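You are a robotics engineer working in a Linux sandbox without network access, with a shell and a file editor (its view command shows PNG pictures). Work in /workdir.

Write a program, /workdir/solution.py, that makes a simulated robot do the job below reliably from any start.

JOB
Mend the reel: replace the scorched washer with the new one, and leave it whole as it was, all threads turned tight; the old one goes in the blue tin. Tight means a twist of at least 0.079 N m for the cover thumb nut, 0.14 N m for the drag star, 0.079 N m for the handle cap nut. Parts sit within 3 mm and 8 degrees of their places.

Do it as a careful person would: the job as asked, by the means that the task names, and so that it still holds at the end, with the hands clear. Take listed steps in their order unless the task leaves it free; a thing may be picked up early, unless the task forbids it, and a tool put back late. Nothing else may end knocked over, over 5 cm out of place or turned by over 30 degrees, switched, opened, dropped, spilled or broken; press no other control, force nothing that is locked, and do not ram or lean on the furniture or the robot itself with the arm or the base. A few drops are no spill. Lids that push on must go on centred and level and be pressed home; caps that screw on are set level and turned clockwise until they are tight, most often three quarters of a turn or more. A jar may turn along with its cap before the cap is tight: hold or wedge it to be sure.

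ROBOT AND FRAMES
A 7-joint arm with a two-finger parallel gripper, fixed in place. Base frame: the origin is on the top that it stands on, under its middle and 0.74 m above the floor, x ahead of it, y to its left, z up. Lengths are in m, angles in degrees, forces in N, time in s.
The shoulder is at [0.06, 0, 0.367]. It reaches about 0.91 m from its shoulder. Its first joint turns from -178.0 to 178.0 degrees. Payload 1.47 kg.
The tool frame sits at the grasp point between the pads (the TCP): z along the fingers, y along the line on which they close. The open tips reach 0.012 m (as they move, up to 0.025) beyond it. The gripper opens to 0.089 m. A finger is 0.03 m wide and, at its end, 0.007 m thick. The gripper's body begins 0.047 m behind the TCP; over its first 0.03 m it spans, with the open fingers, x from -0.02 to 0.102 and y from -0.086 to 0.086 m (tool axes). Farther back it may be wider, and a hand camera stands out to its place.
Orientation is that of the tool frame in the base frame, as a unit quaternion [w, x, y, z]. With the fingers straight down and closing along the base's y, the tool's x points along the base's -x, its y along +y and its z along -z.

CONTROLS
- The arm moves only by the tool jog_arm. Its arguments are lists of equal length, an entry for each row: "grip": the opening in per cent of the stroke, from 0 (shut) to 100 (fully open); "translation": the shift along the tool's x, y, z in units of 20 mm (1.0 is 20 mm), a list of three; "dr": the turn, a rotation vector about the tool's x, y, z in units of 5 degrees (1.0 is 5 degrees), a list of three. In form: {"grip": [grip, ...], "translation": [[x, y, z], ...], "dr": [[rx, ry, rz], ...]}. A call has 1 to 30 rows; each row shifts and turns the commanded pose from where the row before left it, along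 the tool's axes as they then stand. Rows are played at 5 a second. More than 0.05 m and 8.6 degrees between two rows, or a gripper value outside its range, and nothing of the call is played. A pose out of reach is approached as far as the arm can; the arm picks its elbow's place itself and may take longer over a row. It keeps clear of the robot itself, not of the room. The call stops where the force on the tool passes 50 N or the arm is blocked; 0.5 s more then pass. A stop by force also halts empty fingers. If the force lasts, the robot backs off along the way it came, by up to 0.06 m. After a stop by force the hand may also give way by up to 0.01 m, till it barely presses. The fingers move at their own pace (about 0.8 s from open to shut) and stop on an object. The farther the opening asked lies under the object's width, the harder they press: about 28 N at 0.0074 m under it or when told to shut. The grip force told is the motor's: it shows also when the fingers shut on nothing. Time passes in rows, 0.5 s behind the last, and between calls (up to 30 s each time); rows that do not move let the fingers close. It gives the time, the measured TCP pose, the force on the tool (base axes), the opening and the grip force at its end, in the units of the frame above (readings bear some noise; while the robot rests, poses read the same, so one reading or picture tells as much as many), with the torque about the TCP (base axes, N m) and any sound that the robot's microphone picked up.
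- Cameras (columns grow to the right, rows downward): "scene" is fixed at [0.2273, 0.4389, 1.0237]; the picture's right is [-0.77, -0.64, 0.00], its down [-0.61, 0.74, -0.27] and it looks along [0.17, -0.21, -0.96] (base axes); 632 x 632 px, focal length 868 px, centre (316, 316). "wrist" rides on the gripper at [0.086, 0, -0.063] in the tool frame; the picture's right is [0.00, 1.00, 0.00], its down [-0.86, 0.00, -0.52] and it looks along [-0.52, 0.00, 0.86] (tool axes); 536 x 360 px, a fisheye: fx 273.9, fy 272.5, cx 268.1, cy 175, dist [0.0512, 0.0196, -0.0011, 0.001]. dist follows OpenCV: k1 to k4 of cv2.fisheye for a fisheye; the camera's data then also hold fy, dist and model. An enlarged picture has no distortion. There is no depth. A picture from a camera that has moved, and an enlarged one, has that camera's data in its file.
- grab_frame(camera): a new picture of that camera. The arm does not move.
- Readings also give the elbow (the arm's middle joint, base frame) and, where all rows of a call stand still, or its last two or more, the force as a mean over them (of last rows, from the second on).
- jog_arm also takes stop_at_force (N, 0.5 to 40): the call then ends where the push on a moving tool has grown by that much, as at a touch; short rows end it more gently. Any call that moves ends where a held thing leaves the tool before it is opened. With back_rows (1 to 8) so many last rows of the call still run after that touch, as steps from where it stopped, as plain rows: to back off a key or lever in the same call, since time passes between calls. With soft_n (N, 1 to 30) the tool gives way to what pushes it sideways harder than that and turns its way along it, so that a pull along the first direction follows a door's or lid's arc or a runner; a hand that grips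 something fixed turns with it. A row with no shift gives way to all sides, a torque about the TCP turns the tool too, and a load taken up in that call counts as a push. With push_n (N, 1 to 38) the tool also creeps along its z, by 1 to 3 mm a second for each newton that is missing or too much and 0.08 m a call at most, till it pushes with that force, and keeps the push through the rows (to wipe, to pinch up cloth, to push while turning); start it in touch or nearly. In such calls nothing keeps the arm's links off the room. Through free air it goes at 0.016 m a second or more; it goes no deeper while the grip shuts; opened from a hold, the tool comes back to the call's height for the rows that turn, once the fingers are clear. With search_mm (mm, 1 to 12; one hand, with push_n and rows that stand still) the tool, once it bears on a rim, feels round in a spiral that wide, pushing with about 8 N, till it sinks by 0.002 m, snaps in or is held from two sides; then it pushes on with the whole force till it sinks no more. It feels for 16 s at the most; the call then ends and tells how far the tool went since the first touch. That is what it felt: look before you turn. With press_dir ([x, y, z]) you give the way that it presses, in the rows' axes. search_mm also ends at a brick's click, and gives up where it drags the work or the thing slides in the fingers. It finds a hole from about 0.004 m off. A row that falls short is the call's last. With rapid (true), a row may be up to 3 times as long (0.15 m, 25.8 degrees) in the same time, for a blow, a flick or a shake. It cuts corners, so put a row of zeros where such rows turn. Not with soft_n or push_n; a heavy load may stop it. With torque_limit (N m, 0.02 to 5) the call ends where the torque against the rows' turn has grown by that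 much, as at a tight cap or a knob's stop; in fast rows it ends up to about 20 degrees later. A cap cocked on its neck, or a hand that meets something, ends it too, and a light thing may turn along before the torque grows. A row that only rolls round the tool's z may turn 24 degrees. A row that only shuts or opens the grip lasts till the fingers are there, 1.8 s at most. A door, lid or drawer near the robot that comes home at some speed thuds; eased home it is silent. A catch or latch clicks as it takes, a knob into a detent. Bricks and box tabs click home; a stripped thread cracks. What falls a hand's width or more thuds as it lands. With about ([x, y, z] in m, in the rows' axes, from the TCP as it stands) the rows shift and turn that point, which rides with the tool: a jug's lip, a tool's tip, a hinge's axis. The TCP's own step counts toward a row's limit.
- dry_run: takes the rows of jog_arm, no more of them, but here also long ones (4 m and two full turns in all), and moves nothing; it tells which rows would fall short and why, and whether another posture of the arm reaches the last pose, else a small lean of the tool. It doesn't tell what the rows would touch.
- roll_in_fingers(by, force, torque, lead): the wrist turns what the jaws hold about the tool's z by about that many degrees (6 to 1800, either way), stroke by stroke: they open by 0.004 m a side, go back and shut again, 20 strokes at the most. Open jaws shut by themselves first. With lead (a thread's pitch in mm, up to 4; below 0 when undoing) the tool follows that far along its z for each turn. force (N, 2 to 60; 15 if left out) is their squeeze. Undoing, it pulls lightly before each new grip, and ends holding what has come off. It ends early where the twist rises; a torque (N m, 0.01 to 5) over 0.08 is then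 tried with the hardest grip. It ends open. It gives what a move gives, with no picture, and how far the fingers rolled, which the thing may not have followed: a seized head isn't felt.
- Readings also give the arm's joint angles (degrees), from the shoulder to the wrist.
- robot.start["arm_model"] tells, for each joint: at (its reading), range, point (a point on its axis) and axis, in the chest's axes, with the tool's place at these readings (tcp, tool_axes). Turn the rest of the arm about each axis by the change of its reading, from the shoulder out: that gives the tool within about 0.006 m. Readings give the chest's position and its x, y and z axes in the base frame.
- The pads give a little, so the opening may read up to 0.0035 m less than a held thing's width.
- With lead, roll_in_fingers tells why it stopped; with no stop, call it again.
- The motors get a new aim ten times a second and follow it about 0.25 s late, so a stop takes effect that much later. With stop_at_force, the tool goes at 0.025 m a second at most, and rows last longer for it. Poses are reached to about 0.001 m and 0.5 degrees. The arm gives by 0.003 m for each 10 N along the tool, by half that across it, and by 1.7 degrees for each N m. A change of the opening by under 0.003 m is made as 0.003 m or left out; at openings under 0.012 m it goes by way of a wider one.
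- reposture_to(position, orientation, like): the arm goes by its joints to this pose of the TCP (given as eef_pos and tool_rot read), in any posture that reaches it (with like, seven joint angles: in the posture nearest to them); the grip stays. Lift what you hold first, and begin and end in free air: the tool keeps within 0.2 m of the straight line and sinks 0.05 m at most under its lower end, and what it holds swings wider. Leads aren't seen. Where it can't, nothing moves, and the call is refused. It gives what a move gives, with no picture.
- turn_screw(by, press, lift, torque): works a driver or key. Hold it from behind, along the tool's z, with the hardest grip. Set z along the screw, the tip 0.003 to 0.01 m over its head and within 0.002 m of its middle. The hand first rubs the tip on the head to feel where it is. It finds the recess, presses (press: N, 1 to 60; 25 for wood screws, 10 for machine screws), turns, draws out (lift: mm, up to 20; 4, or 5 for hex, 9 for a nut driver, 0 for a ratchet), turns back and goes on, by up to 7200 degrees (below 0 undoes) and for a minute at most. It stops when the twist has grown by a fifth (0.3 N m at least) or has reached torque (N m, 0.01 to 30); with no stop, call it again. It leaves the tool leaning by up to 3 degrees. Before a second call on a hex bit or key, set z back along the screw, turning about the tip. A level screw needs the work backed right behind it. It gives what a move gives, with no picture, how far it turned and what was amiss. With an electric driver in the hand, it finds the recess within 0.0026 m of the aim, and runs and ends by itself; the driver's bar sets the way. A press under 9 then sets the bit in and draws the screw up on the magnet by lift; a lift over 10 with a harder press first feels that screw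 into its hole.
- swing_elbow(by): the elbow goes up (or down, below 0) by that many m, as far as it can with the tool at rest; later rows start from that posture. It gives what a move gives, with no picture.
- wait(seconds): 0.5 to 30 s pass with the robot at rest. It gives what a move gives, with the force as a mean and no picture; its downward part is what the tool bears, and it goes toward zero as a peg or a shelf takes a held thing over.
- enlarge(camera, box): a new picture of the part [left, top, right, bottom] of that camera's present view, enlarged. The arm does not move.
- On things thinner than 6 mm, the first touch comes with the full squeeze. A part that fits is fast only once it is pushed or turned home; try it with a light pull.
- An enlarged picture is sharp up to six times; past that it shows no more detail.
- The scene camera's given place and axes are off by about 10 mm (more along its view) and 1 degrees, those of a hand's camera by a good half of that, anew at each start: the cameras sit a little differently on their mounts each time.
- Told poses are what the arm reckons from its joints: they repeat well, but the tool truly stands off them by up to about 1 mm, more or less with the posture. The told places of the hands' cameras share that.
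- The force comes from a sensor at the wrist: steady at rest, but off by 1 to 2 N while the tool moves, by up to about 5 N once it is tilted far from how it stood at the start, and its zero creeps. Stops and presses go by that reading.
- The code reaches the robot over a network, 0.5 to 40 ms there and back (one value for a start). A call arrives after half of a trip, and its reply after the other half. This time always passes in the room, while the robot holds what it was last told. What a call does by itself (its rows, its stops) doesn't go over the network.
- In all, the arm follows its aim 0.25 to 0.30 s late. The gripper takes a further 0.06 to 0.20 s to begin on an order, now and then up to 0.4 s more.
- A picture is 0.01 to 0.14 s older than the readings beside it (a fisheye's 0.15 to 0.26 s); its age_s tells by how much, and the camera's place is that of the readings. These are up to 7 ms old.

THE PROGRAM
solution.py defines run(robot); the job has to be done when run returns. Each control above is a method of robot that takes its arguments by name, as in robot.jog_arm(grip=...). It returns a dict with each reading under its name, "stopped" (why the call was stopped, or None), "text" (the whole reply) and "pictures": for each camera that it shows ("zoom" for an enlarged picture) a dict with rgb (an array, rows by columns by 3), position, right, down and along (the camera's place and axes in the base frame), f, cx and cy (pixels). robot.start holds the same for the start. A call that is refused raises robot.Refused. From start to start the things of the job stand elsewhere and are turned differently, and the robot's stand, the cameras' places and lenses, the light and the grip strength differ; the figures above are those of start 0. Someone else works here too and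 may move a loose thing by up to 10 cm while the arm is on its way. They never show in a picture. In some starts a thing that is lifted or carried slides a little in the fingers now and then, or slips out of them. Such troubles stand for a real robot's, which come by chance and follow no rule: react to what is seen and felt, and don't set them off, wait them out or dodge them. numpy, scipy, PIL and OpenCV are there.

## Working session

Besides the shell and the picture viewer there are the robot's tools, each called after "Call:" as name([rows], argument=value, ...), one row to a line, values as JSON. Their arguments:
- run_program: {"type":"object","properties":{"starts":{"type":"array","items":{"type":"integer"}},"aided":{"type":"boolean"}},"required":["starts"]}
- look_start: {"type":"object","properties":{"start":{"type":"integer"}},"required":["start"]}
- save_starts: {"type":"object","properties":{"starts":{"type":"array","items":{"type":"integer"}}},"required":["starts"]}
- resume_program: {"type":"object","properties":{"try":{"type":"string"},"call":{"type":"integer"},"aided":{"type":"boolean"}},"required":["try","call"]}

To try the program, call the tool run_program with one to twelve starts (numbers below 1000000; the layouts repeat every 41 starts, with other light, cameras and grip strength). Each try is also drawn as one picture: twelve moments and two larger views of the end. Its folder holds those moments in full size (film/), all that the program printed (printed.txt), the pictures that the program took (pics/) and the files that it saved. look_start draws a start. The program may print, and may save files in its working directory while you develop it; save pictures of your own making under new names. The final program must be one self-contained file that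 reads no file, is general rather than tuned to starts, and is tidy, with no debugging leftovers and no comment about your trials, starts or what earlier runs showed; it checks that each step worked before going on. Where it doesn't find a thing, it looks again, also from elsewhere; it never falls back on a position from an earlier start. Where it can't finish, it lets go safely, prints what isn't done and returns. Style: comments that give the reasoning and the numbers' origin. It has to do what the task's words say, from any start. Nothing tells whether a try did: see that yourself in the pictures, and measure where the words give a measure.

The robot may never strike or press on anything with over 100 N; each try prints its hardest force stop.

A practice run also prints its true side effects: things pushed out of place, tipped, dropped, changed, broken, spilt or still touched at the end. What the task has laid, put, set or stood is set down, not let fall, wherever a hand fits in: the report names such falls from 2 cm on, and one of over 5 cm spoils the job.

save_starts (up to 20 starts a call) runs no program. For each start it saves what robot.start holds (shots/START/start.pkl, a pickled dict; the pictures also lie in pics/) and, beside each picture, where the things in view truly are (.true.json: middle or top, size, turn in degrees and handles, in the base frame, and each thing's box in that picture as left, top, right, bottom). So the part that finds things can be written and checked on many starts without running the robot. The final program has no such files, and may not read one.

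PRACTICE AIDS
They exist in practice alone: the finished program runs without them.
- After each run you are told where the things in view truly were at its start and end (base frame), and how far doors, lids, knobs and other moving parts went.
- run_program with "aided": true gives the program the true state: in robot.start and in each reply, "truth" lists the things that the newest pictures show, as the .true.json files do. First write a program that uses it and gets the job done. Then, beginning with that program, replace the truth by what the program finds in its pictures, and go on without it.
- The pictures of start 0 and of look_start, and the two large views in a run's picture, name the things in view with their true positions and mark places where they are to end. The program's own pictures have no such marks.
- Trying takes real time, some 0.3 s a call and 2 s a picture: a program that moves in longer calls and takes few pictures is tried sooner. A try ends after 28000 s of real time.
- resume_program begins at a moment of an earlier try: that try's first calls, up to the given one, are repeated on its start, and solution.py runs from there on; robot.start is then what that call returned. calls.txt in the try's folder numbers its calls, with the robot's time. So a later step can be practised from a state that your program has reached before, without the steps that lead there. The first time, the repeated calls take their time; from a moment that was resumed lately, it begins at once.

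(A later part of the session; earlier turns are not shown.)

```bash
cd /workdir; ls; ls dev runs; cat dev/base.py; cat dev/vis0.py; cat tmp/mont.py
```

```text
dev
pics
runs
shots
solution.py
start0
tmp
dev:
base.py
e1.py
e2.py
e3.py
e4.py
e5.py
e6.py
e7.py
e8.py
e9.py
vis0.py

runs:
002_start1
005_start39
006_start39
007_start39
008_start13
009_start13
010_start13
011_start0
011_start13
011_start15
011_start16
011_start24
011_start29
011_start37
011_start8
012_start13
012_start15
012_start16
012_start8
013_start13
014_start13
015_start13
import time
import numpy as np
from scipy.spatial.transform import Rotation as Rot
np.set_printoptions(precision=4, suppress=True, linewidth=200)

def down(yaw):
    c,s=np.cos(np.radians(yaw)),np.sin(np.radians(yaw))
    return np.array([[c,s,0],[s,-c,0],[0,0,-1.]])
def pose(r):
    w,x,y,z=r['tool_rot']
    return np.array(r['eef_pos'],float), Rot.from_quat([x,y,z,w]).as_matrix()
def yaw_of(R): return np.degrees(np.arctan2(R[1,0],R[0,0]))
def reach(w): return np.interp(w,[0,.018,.036,.0527,.0887],[.0245,.0256,.025,.0228,.0125])
def proj(pic,P):
    d=np.array(P)-pic['position']; x,y,z=d@pic['right'],d@pic['down'],d@pic['along']
    if pic.get('model')=='fisheye':
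        r=np.hypot(x,y); t=np.arctan2(r,z); k=pic['dist']; td=t*(1+k[0]*t**2+k[1]*t**4+k[2]*t**6+k[3]*t**8)
        return np.array([pic['cx']+pic['f']*td*x/r,pic['cy']+pic['fy']*td*y/r])
    return np.array([pic['cx']+pic['f']*x/z,pic['cy']+pic['f']*y/z])
C=np.array([0.3076,-0.4844,0]); X=np.array([-1,1,0])/2**.5; Y=np.array([-1,-1,0])/2**.5; YAW=-45
W=lambda x,y,z:C+x*X+y*Y+[0,0,z]
class A:
    def __init__(s,robot):
        s.rb=robot; s.r=robot.start; s.grip=min(100,s.r['width']/0.000888); s.n=0; s.p,s.R=pose(s.r)
        s.pics=dict(robot.start.get('pictures',{}))
    def call(s,name,**k):
        t=time.time(); r=getattr(s.rb,name)(**k); s.n+=1
        if 'eef_pos' in r: s.r=r
        s.dt=time.time()-t
        return r
    def sync(s):
        s.p,R=pose(s.r); s.R=down(yaw_of(R))
    def show(s,tag=''):
        r=s.r;p,R=pose(r); d=p-C; F=np.array(r['ft_force'])
        extra=[l for l in r['text'].split('\n') if l.split(':')[0] not in('t','eef_pos','tool_rot','ft_force','wrist_torque','width','finger_force','joint angles','elbow','chest position','chest axes',"joints allow a turn about the tool's z of")]
        print(f"#{s.n} {tag} t={r['t']:.0f} p=({d@X*1e3:.1f},{d@Y*1e3:.1f},{p[2]*1e3:.1f}) tip={(p[2]-reach(r['width']))*1e3:.1f} yaw={yaw_of(R)-YAW:.1f} w={r['width']*1e3:.1f} ff={r['finger_force']} F=({F@X:.1f},{F@Y:.1f},{F[2]:.1f}) Tz={r['wrist_torque'][2]}",' | '.join(extra)[:300])
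    def go(s,p1=None,yaw=None,w=None,step=0.03,astep=8,R1=None,n=1,**k):
        p,R=s.p,s.R
        if p1 is None: p1=p
        if R1 is None: R1=R if yaw is None else down(YAW+yaw)
        if w is not None: s.grip=min(100,w/0.000888)
        rv=Rot.from_matrix(R.T@R1).as_rotvec(); d=np.array(p1)-p
        n=int(max(n,np.ceil(np.linalg.norm(d)/step),np.ceil(np.degrees(np.linalg.norm(rv))/astep)))
        T=[];D=[]
        for i in range(n):
            Ri=R@Rot.from_rotvec(rv*i/n).as_matrix()
            T.append((Ri.T@d/n/0.02).tolist()); D.append((np.degrees(rv)/n/5).tolist())
        s.p,s.R=np.array(p1,float),R1
        for i in range(0,n,30):
            r=s.call('jog_arm',grip=[s.grip]*len(T[i:i+30]),translation=T[i:i+30],dr=D[i:i+30],**k)
            if r['stopped']:
                pm,Rm=pose(r); s.R=down(yaw_of(Rm)); u=d/max(np.linalg.norm(d),1e-9); s.p=p+u*((pm-p)@u); break
        if 'push_n' in k or 'soft_n' in k: s.sync()
        return r
    def dz(s,d,**k): return s.go(s.p+[0,0,d],**k)
    def repost(s,p,yaw,like=None):
        R=down(YAW+yaw); x,y,z,w=Rot.from_matrix(R).as_quat()
        k={} if like is None else dict(like=like)
        s.p,s.R=np.array(p,float),R
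        return s.call('reposture_to',position=list(map(float,p)),orientation=[w,x,y,z],**k)
    def scene(s,P,half=0.06):
        if 'scene' not in s.pics: s.pics['scene']=s.call('grab_frame',camera='scene')['pictures']['scene']
        pic=s.pics['scene']; u=proj(pic,P); h=half*pic['f']/np.linalg.norm(np.array(P)-pic['position'])
        return s.call('enlarge',camera='scene',box=[int(u[0]-h),int(u[1]-h),int(u[0]+h),int(u[1]+h)])
    def wrist(s,P=None,h=50):
        s.call('wait',seconds=0.5); p,R=pose(s.r)
        pic=dict(position=p+R@[0.086,0,-0.063],right=R@[0,1,0],down=R@[-.856,0,-.517],along=R@[-.517,0,.856],f=273.9,fy=272.5,cx=268.1,cy=175,dist=[0.0512,0.0196,-0.0011,0.001],model='fisheye')
        if P is None: P=p+R@[0,0,0.022]
        u=proj(pic,P)
        return s.call('enlarge',camera='wrist',box=[int(u[0]-h),int(u[1]-h),int(u[0]+h),int(u[1]+h)])
    def rows(s,rows,**k):
        # rows: (width, dz up, dyaw ccw)
        g=[min(100,w/0.000888) for w,_,_ in rows]; T=[[0,0,-dz/0.02] for _,dz,_ in rows]; D=[[0,0,-dy/5] for _,_,dy in rows]
        r=s.call('jog_arm',grip=g,translation=T,dr=D,**k); s.grip=g[-1]
        if r['stopped'] or 'push_n' in k:
            p,R=pose(r); s.R=down(yaw_of(R)); s.p=np.array([s.p[0],s.p[1],p[2]])
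        else:
            s.p=s.p+[0,0,sum(x[1] for x in rows)]; s.R=down(yaw_of(s.R)+sum(x[2] for x in rows))
        return r
    def park(s,x,y,below,wopen,zs=0.215):
        s.go(np.array([*s.p[:2],zs])); s.go(W(x,y,zs),0)
        z=0.018+below+reach(s.r['width'])
        s.go(W(x,y,z+0.008))
        s.go(W(x,y,z-0.004),step=0.001,stop_at_force=2); s.show('set'); s.wrist(h=60)
        s.go(w=wopen); s.dz(0.03,step=0.005); s.wrist(W(x,y,0.025),h=60); s.go(W(x,y,zs))
    def unscrew(s,wc,wo,lo,hi,pitch,nmax,tag):
        n=int(np.ceil((hi-lo)/22)); d=(hi-lo)/n
        for i in range(nmax):
            if i: s.rows([(wo,0,0)]+[(wo,0,-d)]*n)
            s.rows([(wc,0,0)]+[(wc,pitch*d/360,d)]*n); f0=s.r['ft_force'][2]; s.show(f'{tag} {i}')
            s.rows([(wc,0.001,0),(wc,0,0),(wc,0,0)]); f=s.r['ft_force'][2]
            if f>-1.5:
                s.rows([(wc,0.0015,0),(wc,0,0),(wc,0,0)]); f=s.r['ft_force'][2]
                if f>-1.5: print('free after',(i+1)*(hi-lo)/360,f); return
                s.rows([(wc,-0.0015,0)])
            s.rows([(wc,-0.001,0)])

    def view(s,P,yaw,dist,ang,h,side=0):
        R=down(YAW+yaw); cam=P+[0,0,dist]+R[:,0]*dist*np.tan(np.radians(ang))+R[:,1]*side
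        s.go(cam-R@[0.086,0,-0.063],yaw,step=0.04,astep=8); s.wrist(P,h=h)
import numpy as np, cv2, json, glob
from scipy.spatial.transform import Rotation as Rot
from scipy.spatial import ConvexHull
from scipy.ndimage import map_coordinates
from scipy.optimize import least_squares
np.set_printoptions(precision=3, suppress=True, linewidth=200)
def load(f):
    d=json.load(open(f[:-4]+'.json')); d={k:(np.array(v) if isinstance(v,list) else v) for k,v in d.items()}
    d['rgb']=cv2.imread(f)[...,::-1].copy(); return d
def proj(pic,P,cal):
    A=np.array([pic['right'],pic['down'],pic['along']])
    q=((P-pic['position'])@A.T-cal[:3])@Rot.from_rotvec(cal[3:6]).as_matrix()
    f=pic['f']*(1+(cal[6] if len(cal)>6 else 0))
    return q[...,:2]/q[...,2:]*f+[pic['cx']-.5,pic['cy']-.5]
def rev(prof,n=48):
    a=np.arange(n)*2*np.pi/n
    return np.concatenate([np.c_[r*np.cos(a),r*np.sin(a),np.full(n,z)] for r,z in prof])
def blob(pic):
    im=cv2.GaussianBlur(pic['rgb'].astype(np.float32),(0,0),2)
    ch=(im[...,0]-im[...,2])/(im.sum(2)+1)
    m=(ch<0.5*np.median(ch)).astype(np.uint8)
    n,lab,st,cen=cv2.connectedComponentsWithStats(m)
    k=1+np.argmax(st[1:,4]/(1+(np.linalg.norm(cen[1:]-268,axis=1)/150)**2))
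    return st[k,:2]+st[k,2:4]/2-.5
def edges(pic,pts,off,cal,w):
    u=proj(pic,pts+off,cal); h=ConvexHull(u).vertices
    a,b=h,np.roll(h,-1); P=(pts[a]+pts[b])/2; t=u[b]-u[a]; n=np.c_[t[:,1],-t[:,0]]; n/=np.linalg.norm(n,axis=1)[:,None]
    c=proj(pic,P+off,cal); s=np.arange(-w,w+.1,.5)
    im=pic.setdefault('g',cv2.GaussianBlur(pic['rgb'][...,0].astype(np.float32),(0,0),1.0))
    q=c[:,None]+s[None,:,None]*n[:,None]
    v=map_coordinates(im,[q[...,1],q[...,0]],order=1,mode='nearest'); g=np.gradient(v,axis=1)
    k=np.argmax(g[:,1:-1],1)+1; i=np.arange(len(k)); d=(g[i,k-1]-g[i,k+1])/(2*(g[i,k-1]-2*g[i,k]+g[i,k+1])-1e-9)
    return P,c+(s[k]+.5*np.clip(d,-1,1))[:,None]*n,n
def calib(pics,T0,free):
    cen=[blob(p) for p in pics]
    x0=np.r_[np.zeros(7),T0,0.018]
    def un(y): x=x0.copy(); x[free]=y; return x
    f=lambda y:np.concatenate([(proj(p,un(y)[7:10]+[0,0,0.003],un(y)[:7])-c)/p['f']*1000 for p,c in zip(pics,cen)]+[un(y)[:3]/0.01,un(y)[3:6]/0.02,[un(y)[6]/0.001,(un(y)[10]-.018)/1e-4]])
    y=least_squares(f,x0[free],x_scale=1e-3).x
    for w in (12,5,3):
        x=un(y); pts=rev([(0.0175,0),(0.018,0.0005),(0.018,0.0055),(0.0175,0.006)],96)
        E=[edges(p,pts*[x[10]/.018,x[10]/.018,1],x[7:10],x[:7],w) for p in pics]; r0=x[10]
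        def g(y):
            x=un(y); return np.concatenate([((proj(p,P*[x[10]/r0,x[10]/r0,1]+x[7:10],x[:7])-q)*n).sum(1) for p,(P,q,n) in zip(pics,E)])
        s=least_squares(g,y,x_scale=1e-3,loss='soft_l1',f_scale=0.5); y=s.x
    return un(y),np.sqrt(np.mean(s.fun**2))
if __name__=='__main__':
    T={13:(0.2687,-0.28284),0:(0.28284,0.2687),15:(0.01,0.39),16:(0.39,-0.01),24:(0.28284,0.2687),29:(0.2687,-0.28284),37:(0.34,0.09),8:(0.24749,0.30406)}
    for s,t in T.items():
        pics=[load(f) for f in sorted(glob.glob(f'runs/011_start{s}/pics/*zoom.png'))[6:]]
        for free in ([0,1,2,3,4,5,7,8,10],[0,1,2,3,4,5,6,7,8,10]):
            x,r=calib(pics,np.r_[t,0.030],free)
            print(s,'t',x[:3]*1e3,'r',np.degrees(x[3:6]),'f %.4f'%x[6],'T',(x[7:10]-np.r_[t,.03])*1e3,'R %.2f'%(x[10]*1e3),'rms %.2f'%r, pics[0]['f'])
import sys,cv2,numpy as np,glob,os
def mont(files,out='/workdir/tmp/a.png',cols=3,size=536):
    ims=[]
    for f in files:
        im=cv2.imread(f) if isinstance(f,str) else f
        s=size/max(im.shape[:2]); im=cv2.resize(im,None,fx=s,fy=s,interpolation=cv2.INTER_AREA if s<1 else cv2.INTER_CUBIC)
        c=np.zeros((size,size,3),np.uint8); c[:im.shape[0],:im.shape[1]]=im[:size,:size]
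        if isinstance(f,str): cv2.putText(c,os.path.basename(f)[:-4],(4,16),0,0.5,(0,255,255),1)
        ims.append(c)
    while len(ims)%cols: ims.append(np.zeros((size,size,3),np.uint8))
    cv2.imwrite(out,np.vstack([np.hstack(ims[i:i+cols]) for i in range(0,len(ims),cols)]))
if __name__=='__main__':
    cols=int(sys.argv[1]); size=int(sys.argv[2]); mont(sys.argv[3:],cols=cols,size=size)
```

```bash
cd /workdir; cat dev/e7.py; echo ------; cat dev/e9.py; echo -----; cat shots/13/*.true.json | head -c 5000; ls shots/13 shots/13/pics
```

```text
def run(robot):
    a=A(robot); a.sync(); a.grip=0.048/0.000888
    a.repost(W(0.028,0,0.215),90)
    c=np.array([0.3081,-0.4836,0]); y=np.radians(137.6); x1=np.array([np.cos(y),np.sin(y),0]); y1=np.array([-x1[1],x1[0],0])
    V=lambda x,y,z:c+x*x1+y*y1+[0,0,z]; d=2.6
    def views(z=0.106):
        a.view(V(0,0,z),d,0.17,16,95); a.view(V(0.027,0,z+0.02),d,0.15,10,50); a.view(V(0.027,0,z+0.02),d,0.15,35,50)
    a.park(0.13,0.05,0.003,0.066); a.view(W(0.13,0.05,0.028),0,0.14,14,75)
    views()
    a.go(V(0.027,0,0.2),d,w=0.024); a.go(V(0.027,0,0.112+0.0255),step=0.004,stop_at_force=4); a.show('sleeve')
    a.go(w=0.006); a.show('grip'); a.wrist(h=60)
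    a.dz(0.056,step=0.003); a.show('lift'); a.wrist(h=60); a.scene(V(0.027,0,0.13),0.04)
    a.park(0.10,-0.14,0.012,0.024); a.view(W(0.10,-0.14,0.035),0,0.13,10,45)
    views()
    for k,yy in enumerate((-0.036,0.036)):
        a.view(V(-0.022,yy,0.115),d,0.13,10,45); a.view(V(-0.022,yy,0.115),d,0.13,35,45)
        a.go(V(-0.022,yy,0.2),d-90,w=0.024); a.go(V(-0.022,yy,0.108+0.0255),step=0.004,stop_at_force=4); a.show('nut')
        if k==0:
            for i in range(3):
                a.rows([(0.008,0,0)]); a.show(f'close cmd {a.p[2]}')
                for j in range(3 if i==0 else 0): a.rows([(0.008,0,1.5)]); a.show('break')
                a.rows([(0.008,0,-4.5 if i==0 else 0)]+[(0.008,0.0005/8,22.5)]*8); a.show('turn')
                a.rows([(0.008,0.001,0)]); a.show('pull')
                a.rows([(0.008,-0.001,0)]); a.show('back')
                a.rows([(0.024,0,0)]+[(0.024,0,-22.5)]*8); a.show('return')
        a.unscrew(0.008,0.024,-90,90,0.001,20,'nut')
        a.scene(V(-0.022,yy,0.115),0.03)
        a.dz(0.015,step=0.002); a.wrist(h=60); a.scene(V(-0.022,yy,0.115),0.03)
        a.park(0.02-0.04*k,-0.15,0.002,0.024); a.view(W(0.02-0.04*k,-0.15,0.03),0,0.13,10,45)
    views()
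    a.go(V(0,0,0.2),d,w=0.03); a.go(V(0,0,0.109+0.0255),step=0.004,stop_at_force=4); a.show('cover')
    a.go(w=0.012); a.show('grip'); a.wrist(h=130)
    for i in range(4): a.dz(0.003,n=3); a.show('lift')
    a.dz(0.065,step=0.003); a.show('lift'); a.wrist(h=130); a.call('grab_frame',camera='wrist'); a.scene(V(0,0,0.14),0.08)
    a.park(-0.16,0.0,0.025,0.03,zs=0.225); a.view(W(-0.16,0,0.04),0,0.2,14,85)
    a.go(np.array([*a.p[:2],0.23]))
    views(0.09); a.scene(V(0,0,0.11),0.06); a.view(V(0,0,0.09),d+90,0.17,30,95)
    a.go(V(0.027,0,0.22),d,w=0.046); a.go(V(0.027,0,0.0955+0.025),step=0.004,stop_at_force=4); a.show('washer')
    a.scene(V(0.027,0,0.12),0.06)
    a.go(w=0.028); a.show('grip'); a.wrist(h=80)
    for i in range(3): a.dz(0.003,n=3); a.show('lift')
    a.dz(0.06,step=0.003); a.show('lift'); a.wrist(h=80); a.scene(V(0.027,0,0.11),0.05)
    a.go(W(0.29,-0.115,0.2),0); a.go(W(0.29,-0.115,0.04),step=0.004,stop_at_force=2); a.show('tin'); a.call('grab_frame',camera='scene'); a.go(w=0.046); a.dz(0.15); a.wrist(W(0.29,-0.115,0.025),h=80)
    a.go(V(0.027,0,0.22),d)
    views(0.09)
------
def run(robot):
    a=A(robot)
    a.repost(W(0.027,-0.05,0.28),0)
    def t(tr,dr=(0,0,0),reps=3):
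        p0,R0=pose(a.r)
        for i in range(reps): a.call('jog_arm',grip=[100]*30,translation=[[x/20 for x in tr]]*30,dr=[[x/5 for x in dr]]*30)
        p1,R1=pose(a.r)
        print(tr,dr,'per row',(R0.T@(p1-p0)*1e3/30/reps).round(3),(np.degrees(Rot.from_matrix(R0.T@R1).as_rotvec())/30/reps).round(4))
    t((0.1,0,0)); t((-0.14,0,0)); t((0.06,0,0)); t((0,0,0.06)); t((0,0,-0.04)); t((0,0,-0.14)); t((0,0,0),(0,0,0.03)); t((0,0,0),(0,0,-0.1)); t((0,0,0),(0.02,0,0)); t((0,0,0),(-0.004,0,0))
-----
shots/13:
pics
start.pkl

shots/13/pics:
000_scene.json
000_scene.png
000_scene.true.json
000_wrist.json
000_wrist.png
000_wrist.true.jsoncat: 'shots/13/*.true.json': No such file or directory
```

```bash
cd /workdir; cat shots/13/pics/000_scene.true.json | head -c 6000; echo; cat shots/13/pics/000_scene.json; echo; cat runs/013_start13/printed.txt | head -80; cat runs/013_start13/calls.txt | tail -5; ls runs/013_start13/pics
```

```text
{"time_s": 0.0, "things": [{"name": "new washer", "centre": [0.269, -0.283, 0.033], "size": [0.036, 0.036, 0.006], "yaw": 135.0, "tilt": 0, "foot_top_z": [0.03, 0.036], "box": [335, 471, 374, 492]}, {"name": "reel side cover", "centre": [0.308, -0.484, 0.103], "size": [0.108, 0.108, 0.037], "yaw": 135.0, "tilt": 0, "foot_top_z": [0.084, 0.121], "box": [229, 338, 325, 386]}, {"name": "drag sleeve", "centre": [0.289, -0.465, 0.112], "size": [0.014, 0.013, 0.024], "yaw": 135.0, "tilt": 0, "foot_top_z": [0.1, 0.124], "box": [291, 342, 304, 359]}, {"name": "reel handle", "centre": [0.277, -0.453, 0.159], "size": [0.105, 0.023, 0.042], "yaw": 135.0, "tilt": 0, "foot_top_z": [0.138, 0.18], "box": [270, 296, 354, 337]}, {"name": "cover thumb nut", "centre": [0.349, -0.474, 0.112], "size": [0.016, 0.015, 0.013], "yaw": 135.0, "tilt": 0, "foot_top_z": [0.106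, 0.119], "box": [234, 344, 250, 358]}, {"name": "cover thumb nut", "centre": [0.298, -0.525, 0.112], "size": [0.016, 0.015, 0.013], "yaw": 135.0, "tilt": 0, "foot_top_z": [0.106, 0.119]}, {"name": "drag star", "centre": [0.289, -0.465, 0.129], "size": [0.056, 0.05, 0.01], "yaw": 135.0, "tilt": 0, "foot_top_z": [0.124, 0.134], "box": [274, 328, 321, 344]}, {"name": "handle cap nut", "centre": [0.289, -0.465, 0.151], "size": [0.016, 0.015, 0.013], "yaw": 135.0, "tilt": 0, "foot_top_z": [0.144, 0.157], "box": [290, 311, 306, 324]}, {"name": "tin", "top": [0.177, -0.191, 0.022], "size": [0.09, 0.07], "yaw": 135.0}, {"name": "trolling reel frame", "centre": [0.306, -0.486, 0.086], "size": [0.108, 0.112, 0.135], "yaw": 135.0, "tilt": 0, "foot_top_z": [0.018, 0.153], "box": [229, 330, 328, 442]}, {"name": "reel project board", "centre": [0.336, -0.456, 0.018], "size": [0.76, 0.3, 0.035], "yaw": 135.0, "tilt": 0, "foot_top_z": [0.0, 0.035], "box": [0, 359, 606, 619]}, {"name": "blue tin", "centre": [0.177, -0.191, 0.029], "size": [0.1, 0.08, 0.022], "yaw": 135.0, "tilt": 0, "foot_top_z": [0.018, 0.04], "box": [416, 481, 557, 561]}]}
{"position": [0.4764, 0.4534, 0.3447], "right": [-0.9768, 0.2142, 0.0], "down": [0.042, 0.1915, -0.9806], "along": [-0.2101, -0.9578, -0.196], "f": 868.2, "cx": 316.0, "cy": 316.0, "age_s": 0.089}
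#5 set t=423 p=(130.1,49.9,46.5) tip=24.6 yaw=-0.2 w=56.0 ff=27.4 F=(-0.4,-0.1,0.1) Tz=0.0 stopped in row 7: the force on the tool changed by as much as was asked; the commanded pose now lies on the row's line, as far along as the tool got
#26 sleeve t=444 p=(28.1,-0.6,137.8) tip=112.4 yaw=2.7 w=23.6 ff=0.0 F=(0.1,0.1,0.2) Tz=0.0 
#27 grip t=445 p=(28.0,-0.4,138.0) tip=112.7 yaw=2.7 w=13.2 ff=20.3 F=(-0.1,0.8,0.4) Tz=0.0 mean force: [-0.26, -0.3, 0.31]
#30 lift t=450 p=(27.5,-0.9,192.9) tip=167.6 yaw=2.7 w=13.2 ff=20.8 F=(-0.2,0.2,0.2) Tz=-0.01 
#38 set t=459 p=(100.5,-140.2,56.1) tip=30.8 yaw=0.3 w=13.2 ff=20.4 F=(-0.1,-0.2,0.3) Tz=0.0 stopped in row 9: the force on the tool changed by as much as was asked; the commanded pose now lies on the row's line, as far along as the tool got
#65 nut t=486 p=(-18.7,-38.2,134.3) tip=108.9 yaw=-87.7 w=23.6 ff=0.0 F=(-0.4,0.1,0.0) Tz=0.0 
#66 close cmd 0.1335 t=487 p=(-18.9,-38.3,134.8) tip=109.3 yaw=-87.7 w=15.9 ff=20.4 F=(-0.7,0.3,0.0) Tz=0.0 mean force: [0.28, -0.67, -0.08]
#67 break t=488 p=(-18.9,-38.3,134.8) tip=109.3 yaw=-86.2 w=15.9 ff=20.6 F=(-0.1,0.2,0.1) Tz=-0.03 
#68 break t=489 p=(-18.9,-38.3,134.8) tip=109.3 yaw=-84.6 w=15.9 ff=20.6 F=(-0.5,-0.1,0.3) Tz=-0.03 
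#69 break t=489 p=(-18.9,-38.3,134.8) tip=109.3 yaw=-83.0 w=15.9 ff=20.6 F=(-0.5,-0.2,0.5) Tz=-0.02 
#70 turn t=492 p=(-18.9,-38.8,135.6) tip=110.1 yaw=92.8 w=15.9 ff=20.7 F=(-1.6,-2.1,0.1) Tz=-0.01 
#71 pull t=492 p=(-18.7,-38.7,135.8) tip=110.3 yaw=92.6 w=15.9 ff=20.2 F=(-1.9,-2.1,-1.3) Tz=-0.01 
#72 back t=493 p=(-18.7,-38.7,135.7) tip=110.2 yaw=92.6 w=15.9 ff=20.9 F=(-2.8,-1.1,0.3) Tz=0.01 
#73 return t=496 p=(-18.8,-37.8,135.7) tip=110.3 yaw=-87.9 w=24.0 ff=0.1 F=(-0.8,-0.3,0.3) Tz=0.0 
#74 close cmd 0.134 t=497 p=(-18.7,-37.7,135.8) tip=110.3 yaw=-87.6 w=15.9 ff=19.7 F=(-2.3,0.2,0.3) Tz=0.0 mean force: [0.81, -1.24, 0.31]
#75 turn t=499 p=(-19.2,-38.8,136.4) tip=110.9 yaw=92.8 w=15.9 ff=19.1 F=(-1.0,-2.0,0.2) Tz=-0.01 
#76 pull t=500 p=(-19.0,-38.7,136.5) tip=111.0 yaw=92.8 w=15.9 ff=19.3 F=(-1.7,-2.1,-1.3) Tz=0.0 
#77 back t=501 p=(-19.2,-38.8,136.4) tip=110.9 yaw=92.8 w=15.9 ff=19.3 F=(-1.6,-2.4,0.2) Tz=-0.01 
#78 return t=503 p=(-18.5,-37.8,136.4) tip=111.0 yaw=-87.9 w=24.0 ff=0.2 F=(-0.3,0.3,0.3) Tz=0.0 
#79 close cmd 0.1345 t=504 p=(-18.9,-38.0,136.3) tip=110.8 yaw=-87.8 w=15.9 ff=18.5 F=(-1.6,-0.4,0.3) Tz=-0.01 mean force: [0.73, -0.63, 0.39]
#80 turn t=507 p=(-18.8,-38.0,137.0) tip=111.5 yaw=92.8 w=15.9 ff=19.1 F=(-2.3,-1.8,0.1) Tz=-0.01 
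#81 pull t=508 p=(-18.9,-38.1,136.9) tip=111.4 yaw=92.6 w=15.9 ff=19.4 F=(-1.8,-0.9,-1.6) Tz=0.01 
#82 back t=508 p=(-18.9,-38.1,137.0) tip=111.5 yaw=92.6 w=15.9 ff=18.9 F=(-2.3,-1.1,0.1) Tz=0.0 
#83 return t=511 p=(-18.7,-37.8,137.0) tip=111.6 yaw=-87.7 w=24.0 ff=0.0 F=(-0.1,0.4,0.0) Tz=-0.01 
#84 nut 0 t=514 p=(-18.9,-38.5,137.8) tip=112.3 yaw=92.8 w=15.9 ff=19.0 F=(-1.4,-3.0,-0.1) Tz=0.01 
#88 nut 1 t=522 p=(-18.7,-38.5,139.0) tip=113.5 yaw=92.6 w=15.9 ff=19.5 F=(-1.3,-2.8,0.2) Tz=-0.01 
#92 nut 2 t=529 p=(-18.7,-38.3,139.4) tip=113.9 yaw=92.6 w=15.9 ff=19.5 F=(-1.6,-2.0,-0.2) Tz=0.01 
#96 nut 3 t=537 p=(-18.7,-38.4,140.8) tip=115.3 yaw=92.6 w=15.9 ff=19.2 F=(1.1,-1.6,0.9) Tz=0.01 
#100 nut 4 t=545 p=(-18.6,-38.7,142.0) tip=116.5 yaw=92.5 w=15.9 ff=19.0 F=(0.6,-2.5,0.8) Tz=-0.01 
#104 nut 5 t=554 p=(-19.3,-36.8,146.7) tip=121.8 yaw=93.0 w=7.2 ff=0.6 F=(0.4,-0.0,1.8) Tz=0.0 stopped in row 10: the held thing left the tool; the commanded pose is now the measured one
free after 3.0 0.3
#115 set t=569 p=(19.2,-149.7,42.9) tip=18.0 yaw=-0.0 w=7.2 ff=0.1 F=(-0.4,0.2,0.5) Tz=0.0 stopped in row 12: the force on the tool changed by as much as was asked; the commanded pose now lies on the row's line, as far along as the tool got
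#133 nut t=591 p=(-24.0,34.9,134.1) tip=108.7 yaw=-87.6 w=24.4 ff=0.0 F=(-0.7,-0.1,0.1) Tz=0.0 
#134 nut 0 t=594 p=(-23.5,33.6,135.1) tip=109.6 yaw=92.8 w=15.9 ff=18.3 F=(-0.1,-3.8,0.2) Tz=-0.01 
#140 nut 1 t=604 p=(-23.4,34.3,136.7) tip=111.2 yaw=92.5 w=15.9 ff=18.3 F=(0.1,0.0,0.0) Tz=0.01 
#144 nut 2 t=611 p=(-23.6,34.5,136.8) tip=111.3 yaw=92.5 w=15.9 ff=20.0 F=(-0.4,0.1,0.2) Tz=0.01 
#148 nut 3 t=619 p=(-23.1,34.6,137.6) tip=112.1 yaw=92.5 w=15.9 ff=19.5 F=(-1.6,1.8,-0.1) Tz=0.0 
#154 nut 4 t=628 p=(-23.5,34.4,138.9) tip=113.4 yaw=92.5 w=15.9 ff=18.5 F=(0.1,0.3,0.0) Tz=0.01 
#158 nut 5 t=636 p=(-23.5,34.9,139.8) tip=114.3 yaw=92.6 w=15.9 ff=19.2 F=(-0.8,0.3,0.2) Tz=-0.01 
#162 nut 6 t=644 p=(-23.5,34.4,140.7) tip=115.2 yaw=92.8 w=15.9 ff=18.9 F=(-0.5,0.1,0.2) Tz=0.01 
#166 nut 7 t=652 p=(-23.2,34.6,141.2) tip=115.7 yaw=92.6 w=15.9 ff=19.1 F=(-0.6,-0.3,0.0) Tz=0.0 
#170 nut 8 t=659 p=(-23.3,35.1,141.9) tip=116.4 yaw=92.6 w=15.9 ff=19.7 F=(-0.6,0.1,0.4) Tz=-0.01 
#176 nut 9 t=668 p=(-24.8,35.6,146.8) tip=121.9 yaw=-87.5 w=6.8 ff=0.1 F=(-0.5,-0.2,1.2) Tz=-0.01 stopped in row 1: the held thing left the tool; the commanded pose is now the measured one
free after 5.0 0.1
#187 set t=680 p=(-35.3,-145.7,81.6) tip=56.7 yaw=-0.2 w=6.0 ff=2.7 F=(2.1,-0.3,6.1) Tz=-0.02 stops so far: 1, the hardest at 52 N | stopped in row 2: the force on the tool passed its limit at 52 N (the readings are from after the stop); the commanded pose is now the measured one
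#208 cover t=704 p=(-10.0,3.3,135.5) tip=110.3 yaw=2.4 w=30.4 ff=0.1 F=(0.1,0.0,0.7) Tz=-0.01 stops so far: 1, the hardest at 52 N | stopped in row 17: the force on the tool changed by as much as was asked; the commanded pose now lies on the row's line, as far along as the tool got
#209 grip t=705 p=(-9.9,-0.3,135.4) tip=109.9 yaw=2.6 w=22.0 ff=24.0 F=(1.1,-3.5,1.4) Tz=-0.01 mean force: [1.04, 2.19, 1.22] | stops so far: 1, the hardest at 52 N
Traceback (most recent call last):
  File "solution.py", line 132, in run
    a.go(w=0.012); a.show('grip'); a.wrist(h=130)
                                   ~~~~~~~^^^^^^^
  File "solution.py", line 70, in wrist
    return s.call('enlarge',camera='wrist',box=[int(u[0]-h),int(u[1]-h),int(u[0]+h),int(u[1]+h)])
           ~~~~~~^^^^^^^^^^^^^^^^^^^^^^^^^^^^^^^^^^^^^^^^^^^^^^^^^^^^^^^^^^^^^^^^^^^^^^^^^^^^^^^^
  File "solution.py", line 27, in call
    t=time.time(); r=getattr(s.rb,name)(**k); s.n+=1
                     ~~~~~~~~~~~~~~~~~~^^^^^
Refused: 372 is not a number from 0 to 360
502 698.0 s enlarge
503 699.3 s jog_arm
504 703.5 s jog_arm
505 704.6 s jog_arm
506 705.6 s wait
347_zoom.json
347_zoom.png
351_zoom.json
351_zoom.png
355_zoom.json
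355_zoom.png
358_zoom.json
358_zoom.png
361_zoom.json
361_zoom.png
364_zoom.json
364_zoom.png
370_zoom.json
370_zoom.png
373_zoom.json
373_zoom.png
374_scene.json
374_scene.png
375_zoom.json
375_zoom.png
381_zoom.json
381_zoom.png
385_zoom.json
385_zoom.png
389_zoom.json
389_zoom.png
392_zoom.json
392_zoom.png
395_zoom.json
395_zoom.png
398_zoom.json
398_zoom.png
402_zoom.json
402_zoom.png
405_zoom.json
405_zoom.png
451_zoom.json
451_zoom.png
455_zoom.json
455_zoom.png
456_zoom.json
456_zoom.png
462_zoom.json
462_zoom.png
466_zoom.json
466_zoom.png
470_zoom.json
470_zoom.png
473_zoom.json
473_zoom.png
476_zoom.json
476_zoom.png
527_zoom.json
527_zoom.png
530_zoom.json
530_zoom.png
531_zoom.json
531_zoom.png
537_zoom.json
537_zoom.png
541_zoom.json
541_zoom.png
545_zoom.json
545_zoom.png
549_zoom.json
549_zoom.png
552_zoom.json
552_zoom.png
555_zoom.json
555_zoom.png
```

View /workdir/start0/pics/000_scene.png

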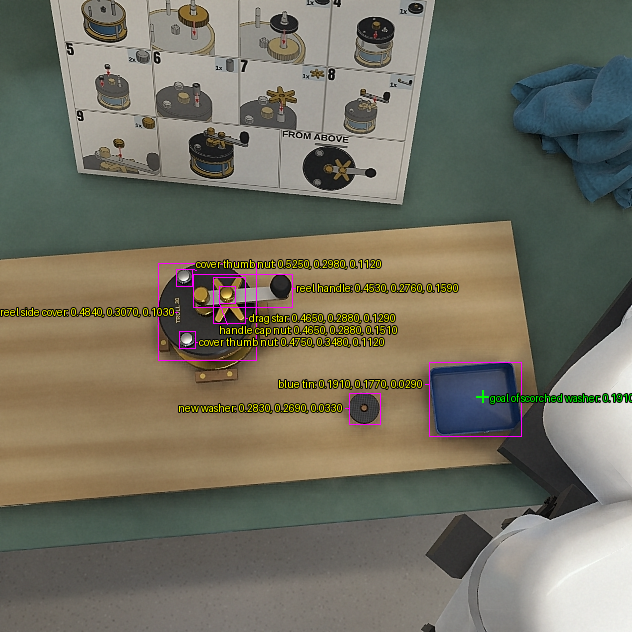

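```bash
cd /workdir; ls runs/012_start13/pics/*.png | tr '\n' ' '; python3 tmp/mont.py 3 536 $(ls runs/012_start13/pics/*zoom.png | head -6); cat dev/e8.py | head -30
```

```text
runs/012_start13/pics/000_scene.png runs/012_start13/pics/000_wrist.png runs/012_start13/pics/002_wrist.png runs/012_start13/pics/003_scene.png runs/012_start13/pics/006_zoom.png runs/012_start13/pics/009_zoom.png runs/012_start13/pics/013_zoom.png runs/012_start13/pics/016_zoom.png runs/012_start13/pics/020_zoom.png runs/012_start13/pics/023_zoom.png runs/012_start13/pics/028_zoom.png runs/012_start13/pics/031_zoom.png runs/012_start13/pics/035_zoom.png runs/012_start13/pics/038_zoom.png runs/012_start13/pics/042_zoom.png runs/012_start13/pics/045_zoom.png runs/012_start13/pics/049_zoom.png def run(robot):
    a=A(robot)
    a.repost(W(0.027,0,0.25),-90)
    def e(tag): print(tag,((np.array(a.r['eef_pos'])-a.p)*1e3).round(1),round(yaw_of(pose(a.r)[1])-yaw_of(a.R),2),a.r['t'],a.r['width'])
    e('start')
    for i in range(6):
        a.rows([(0.008,0,0)]+[(0.008,0.0005/8,22.5)]*8); a.rows([(0.024,0,0)]+[(0.024,0,-22.5)]*8)
    e('lead strokes')
    for i in range(6):
        a.rows([(0.024,0.001,0),(0.024,0,0),(0.024,0,0)]); a.rows([(0.024,-0.001,0)])
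    e('pulls')
    a.go(yaw=0)
    for k in (dict(about=[0.004,0,0]),dict(about=[0.004,0,0],rapid=True)):
        try:
            a.call('jog_arm',grip=[30]*3,translation=[[0,0,0.005]]*3,dr=[[0,0,4.8]]*3,**k); a.show(str(k))
            a.call('jog_arm',grip=[30]*3,translation=[[0,0,-0.005]]*3,dr=[[0,0,-4.8]]*3,**k); a.show(str(k))
        except robot.Refused as x: print(k,x)
    for tr in ([0,0.08,0],[0,0,0.08],[0,0,0.2]):
        try:
            a.call('jog_arm',grip=[30]*2,translation=[tr,[-t for t in tr]],dr=[[0,0,4.8],[0,0,-4.8]]); a.show(str(tr))
        except robot.Refused as x: print(tr,x)
    a.go(W(0.027,0,0.21),-18,w=0.024)
    a.go(W(0.027,0,0.147+0.0255),step=0.004); e('down')
    for i in range(5):
        a.rows([(0.008,0,0)]+[(0.008,0.00005,18)]*2); e('turn')
        a.rows([(0.008,0.001,0),(0.008,0,0),(0.008,0,0)]); e(f"pull {a.r['ft_force']}")
        a.rows([(0.008,-0.001,0)]); e(f"back {a.r['ft_force']}")
        a.rows([(0.022,0,0)]+[(0.022,0,-18)]*2); e('open')
    for i in range(3):
        a.rows(([(0.008,0,0)]+[(0.008,0.00005,18)]*2+[(0.022,0,0)]+[(0.022,0,-18)]*2)*5); e('5 strokes '+str(a.r['stopped']))
```

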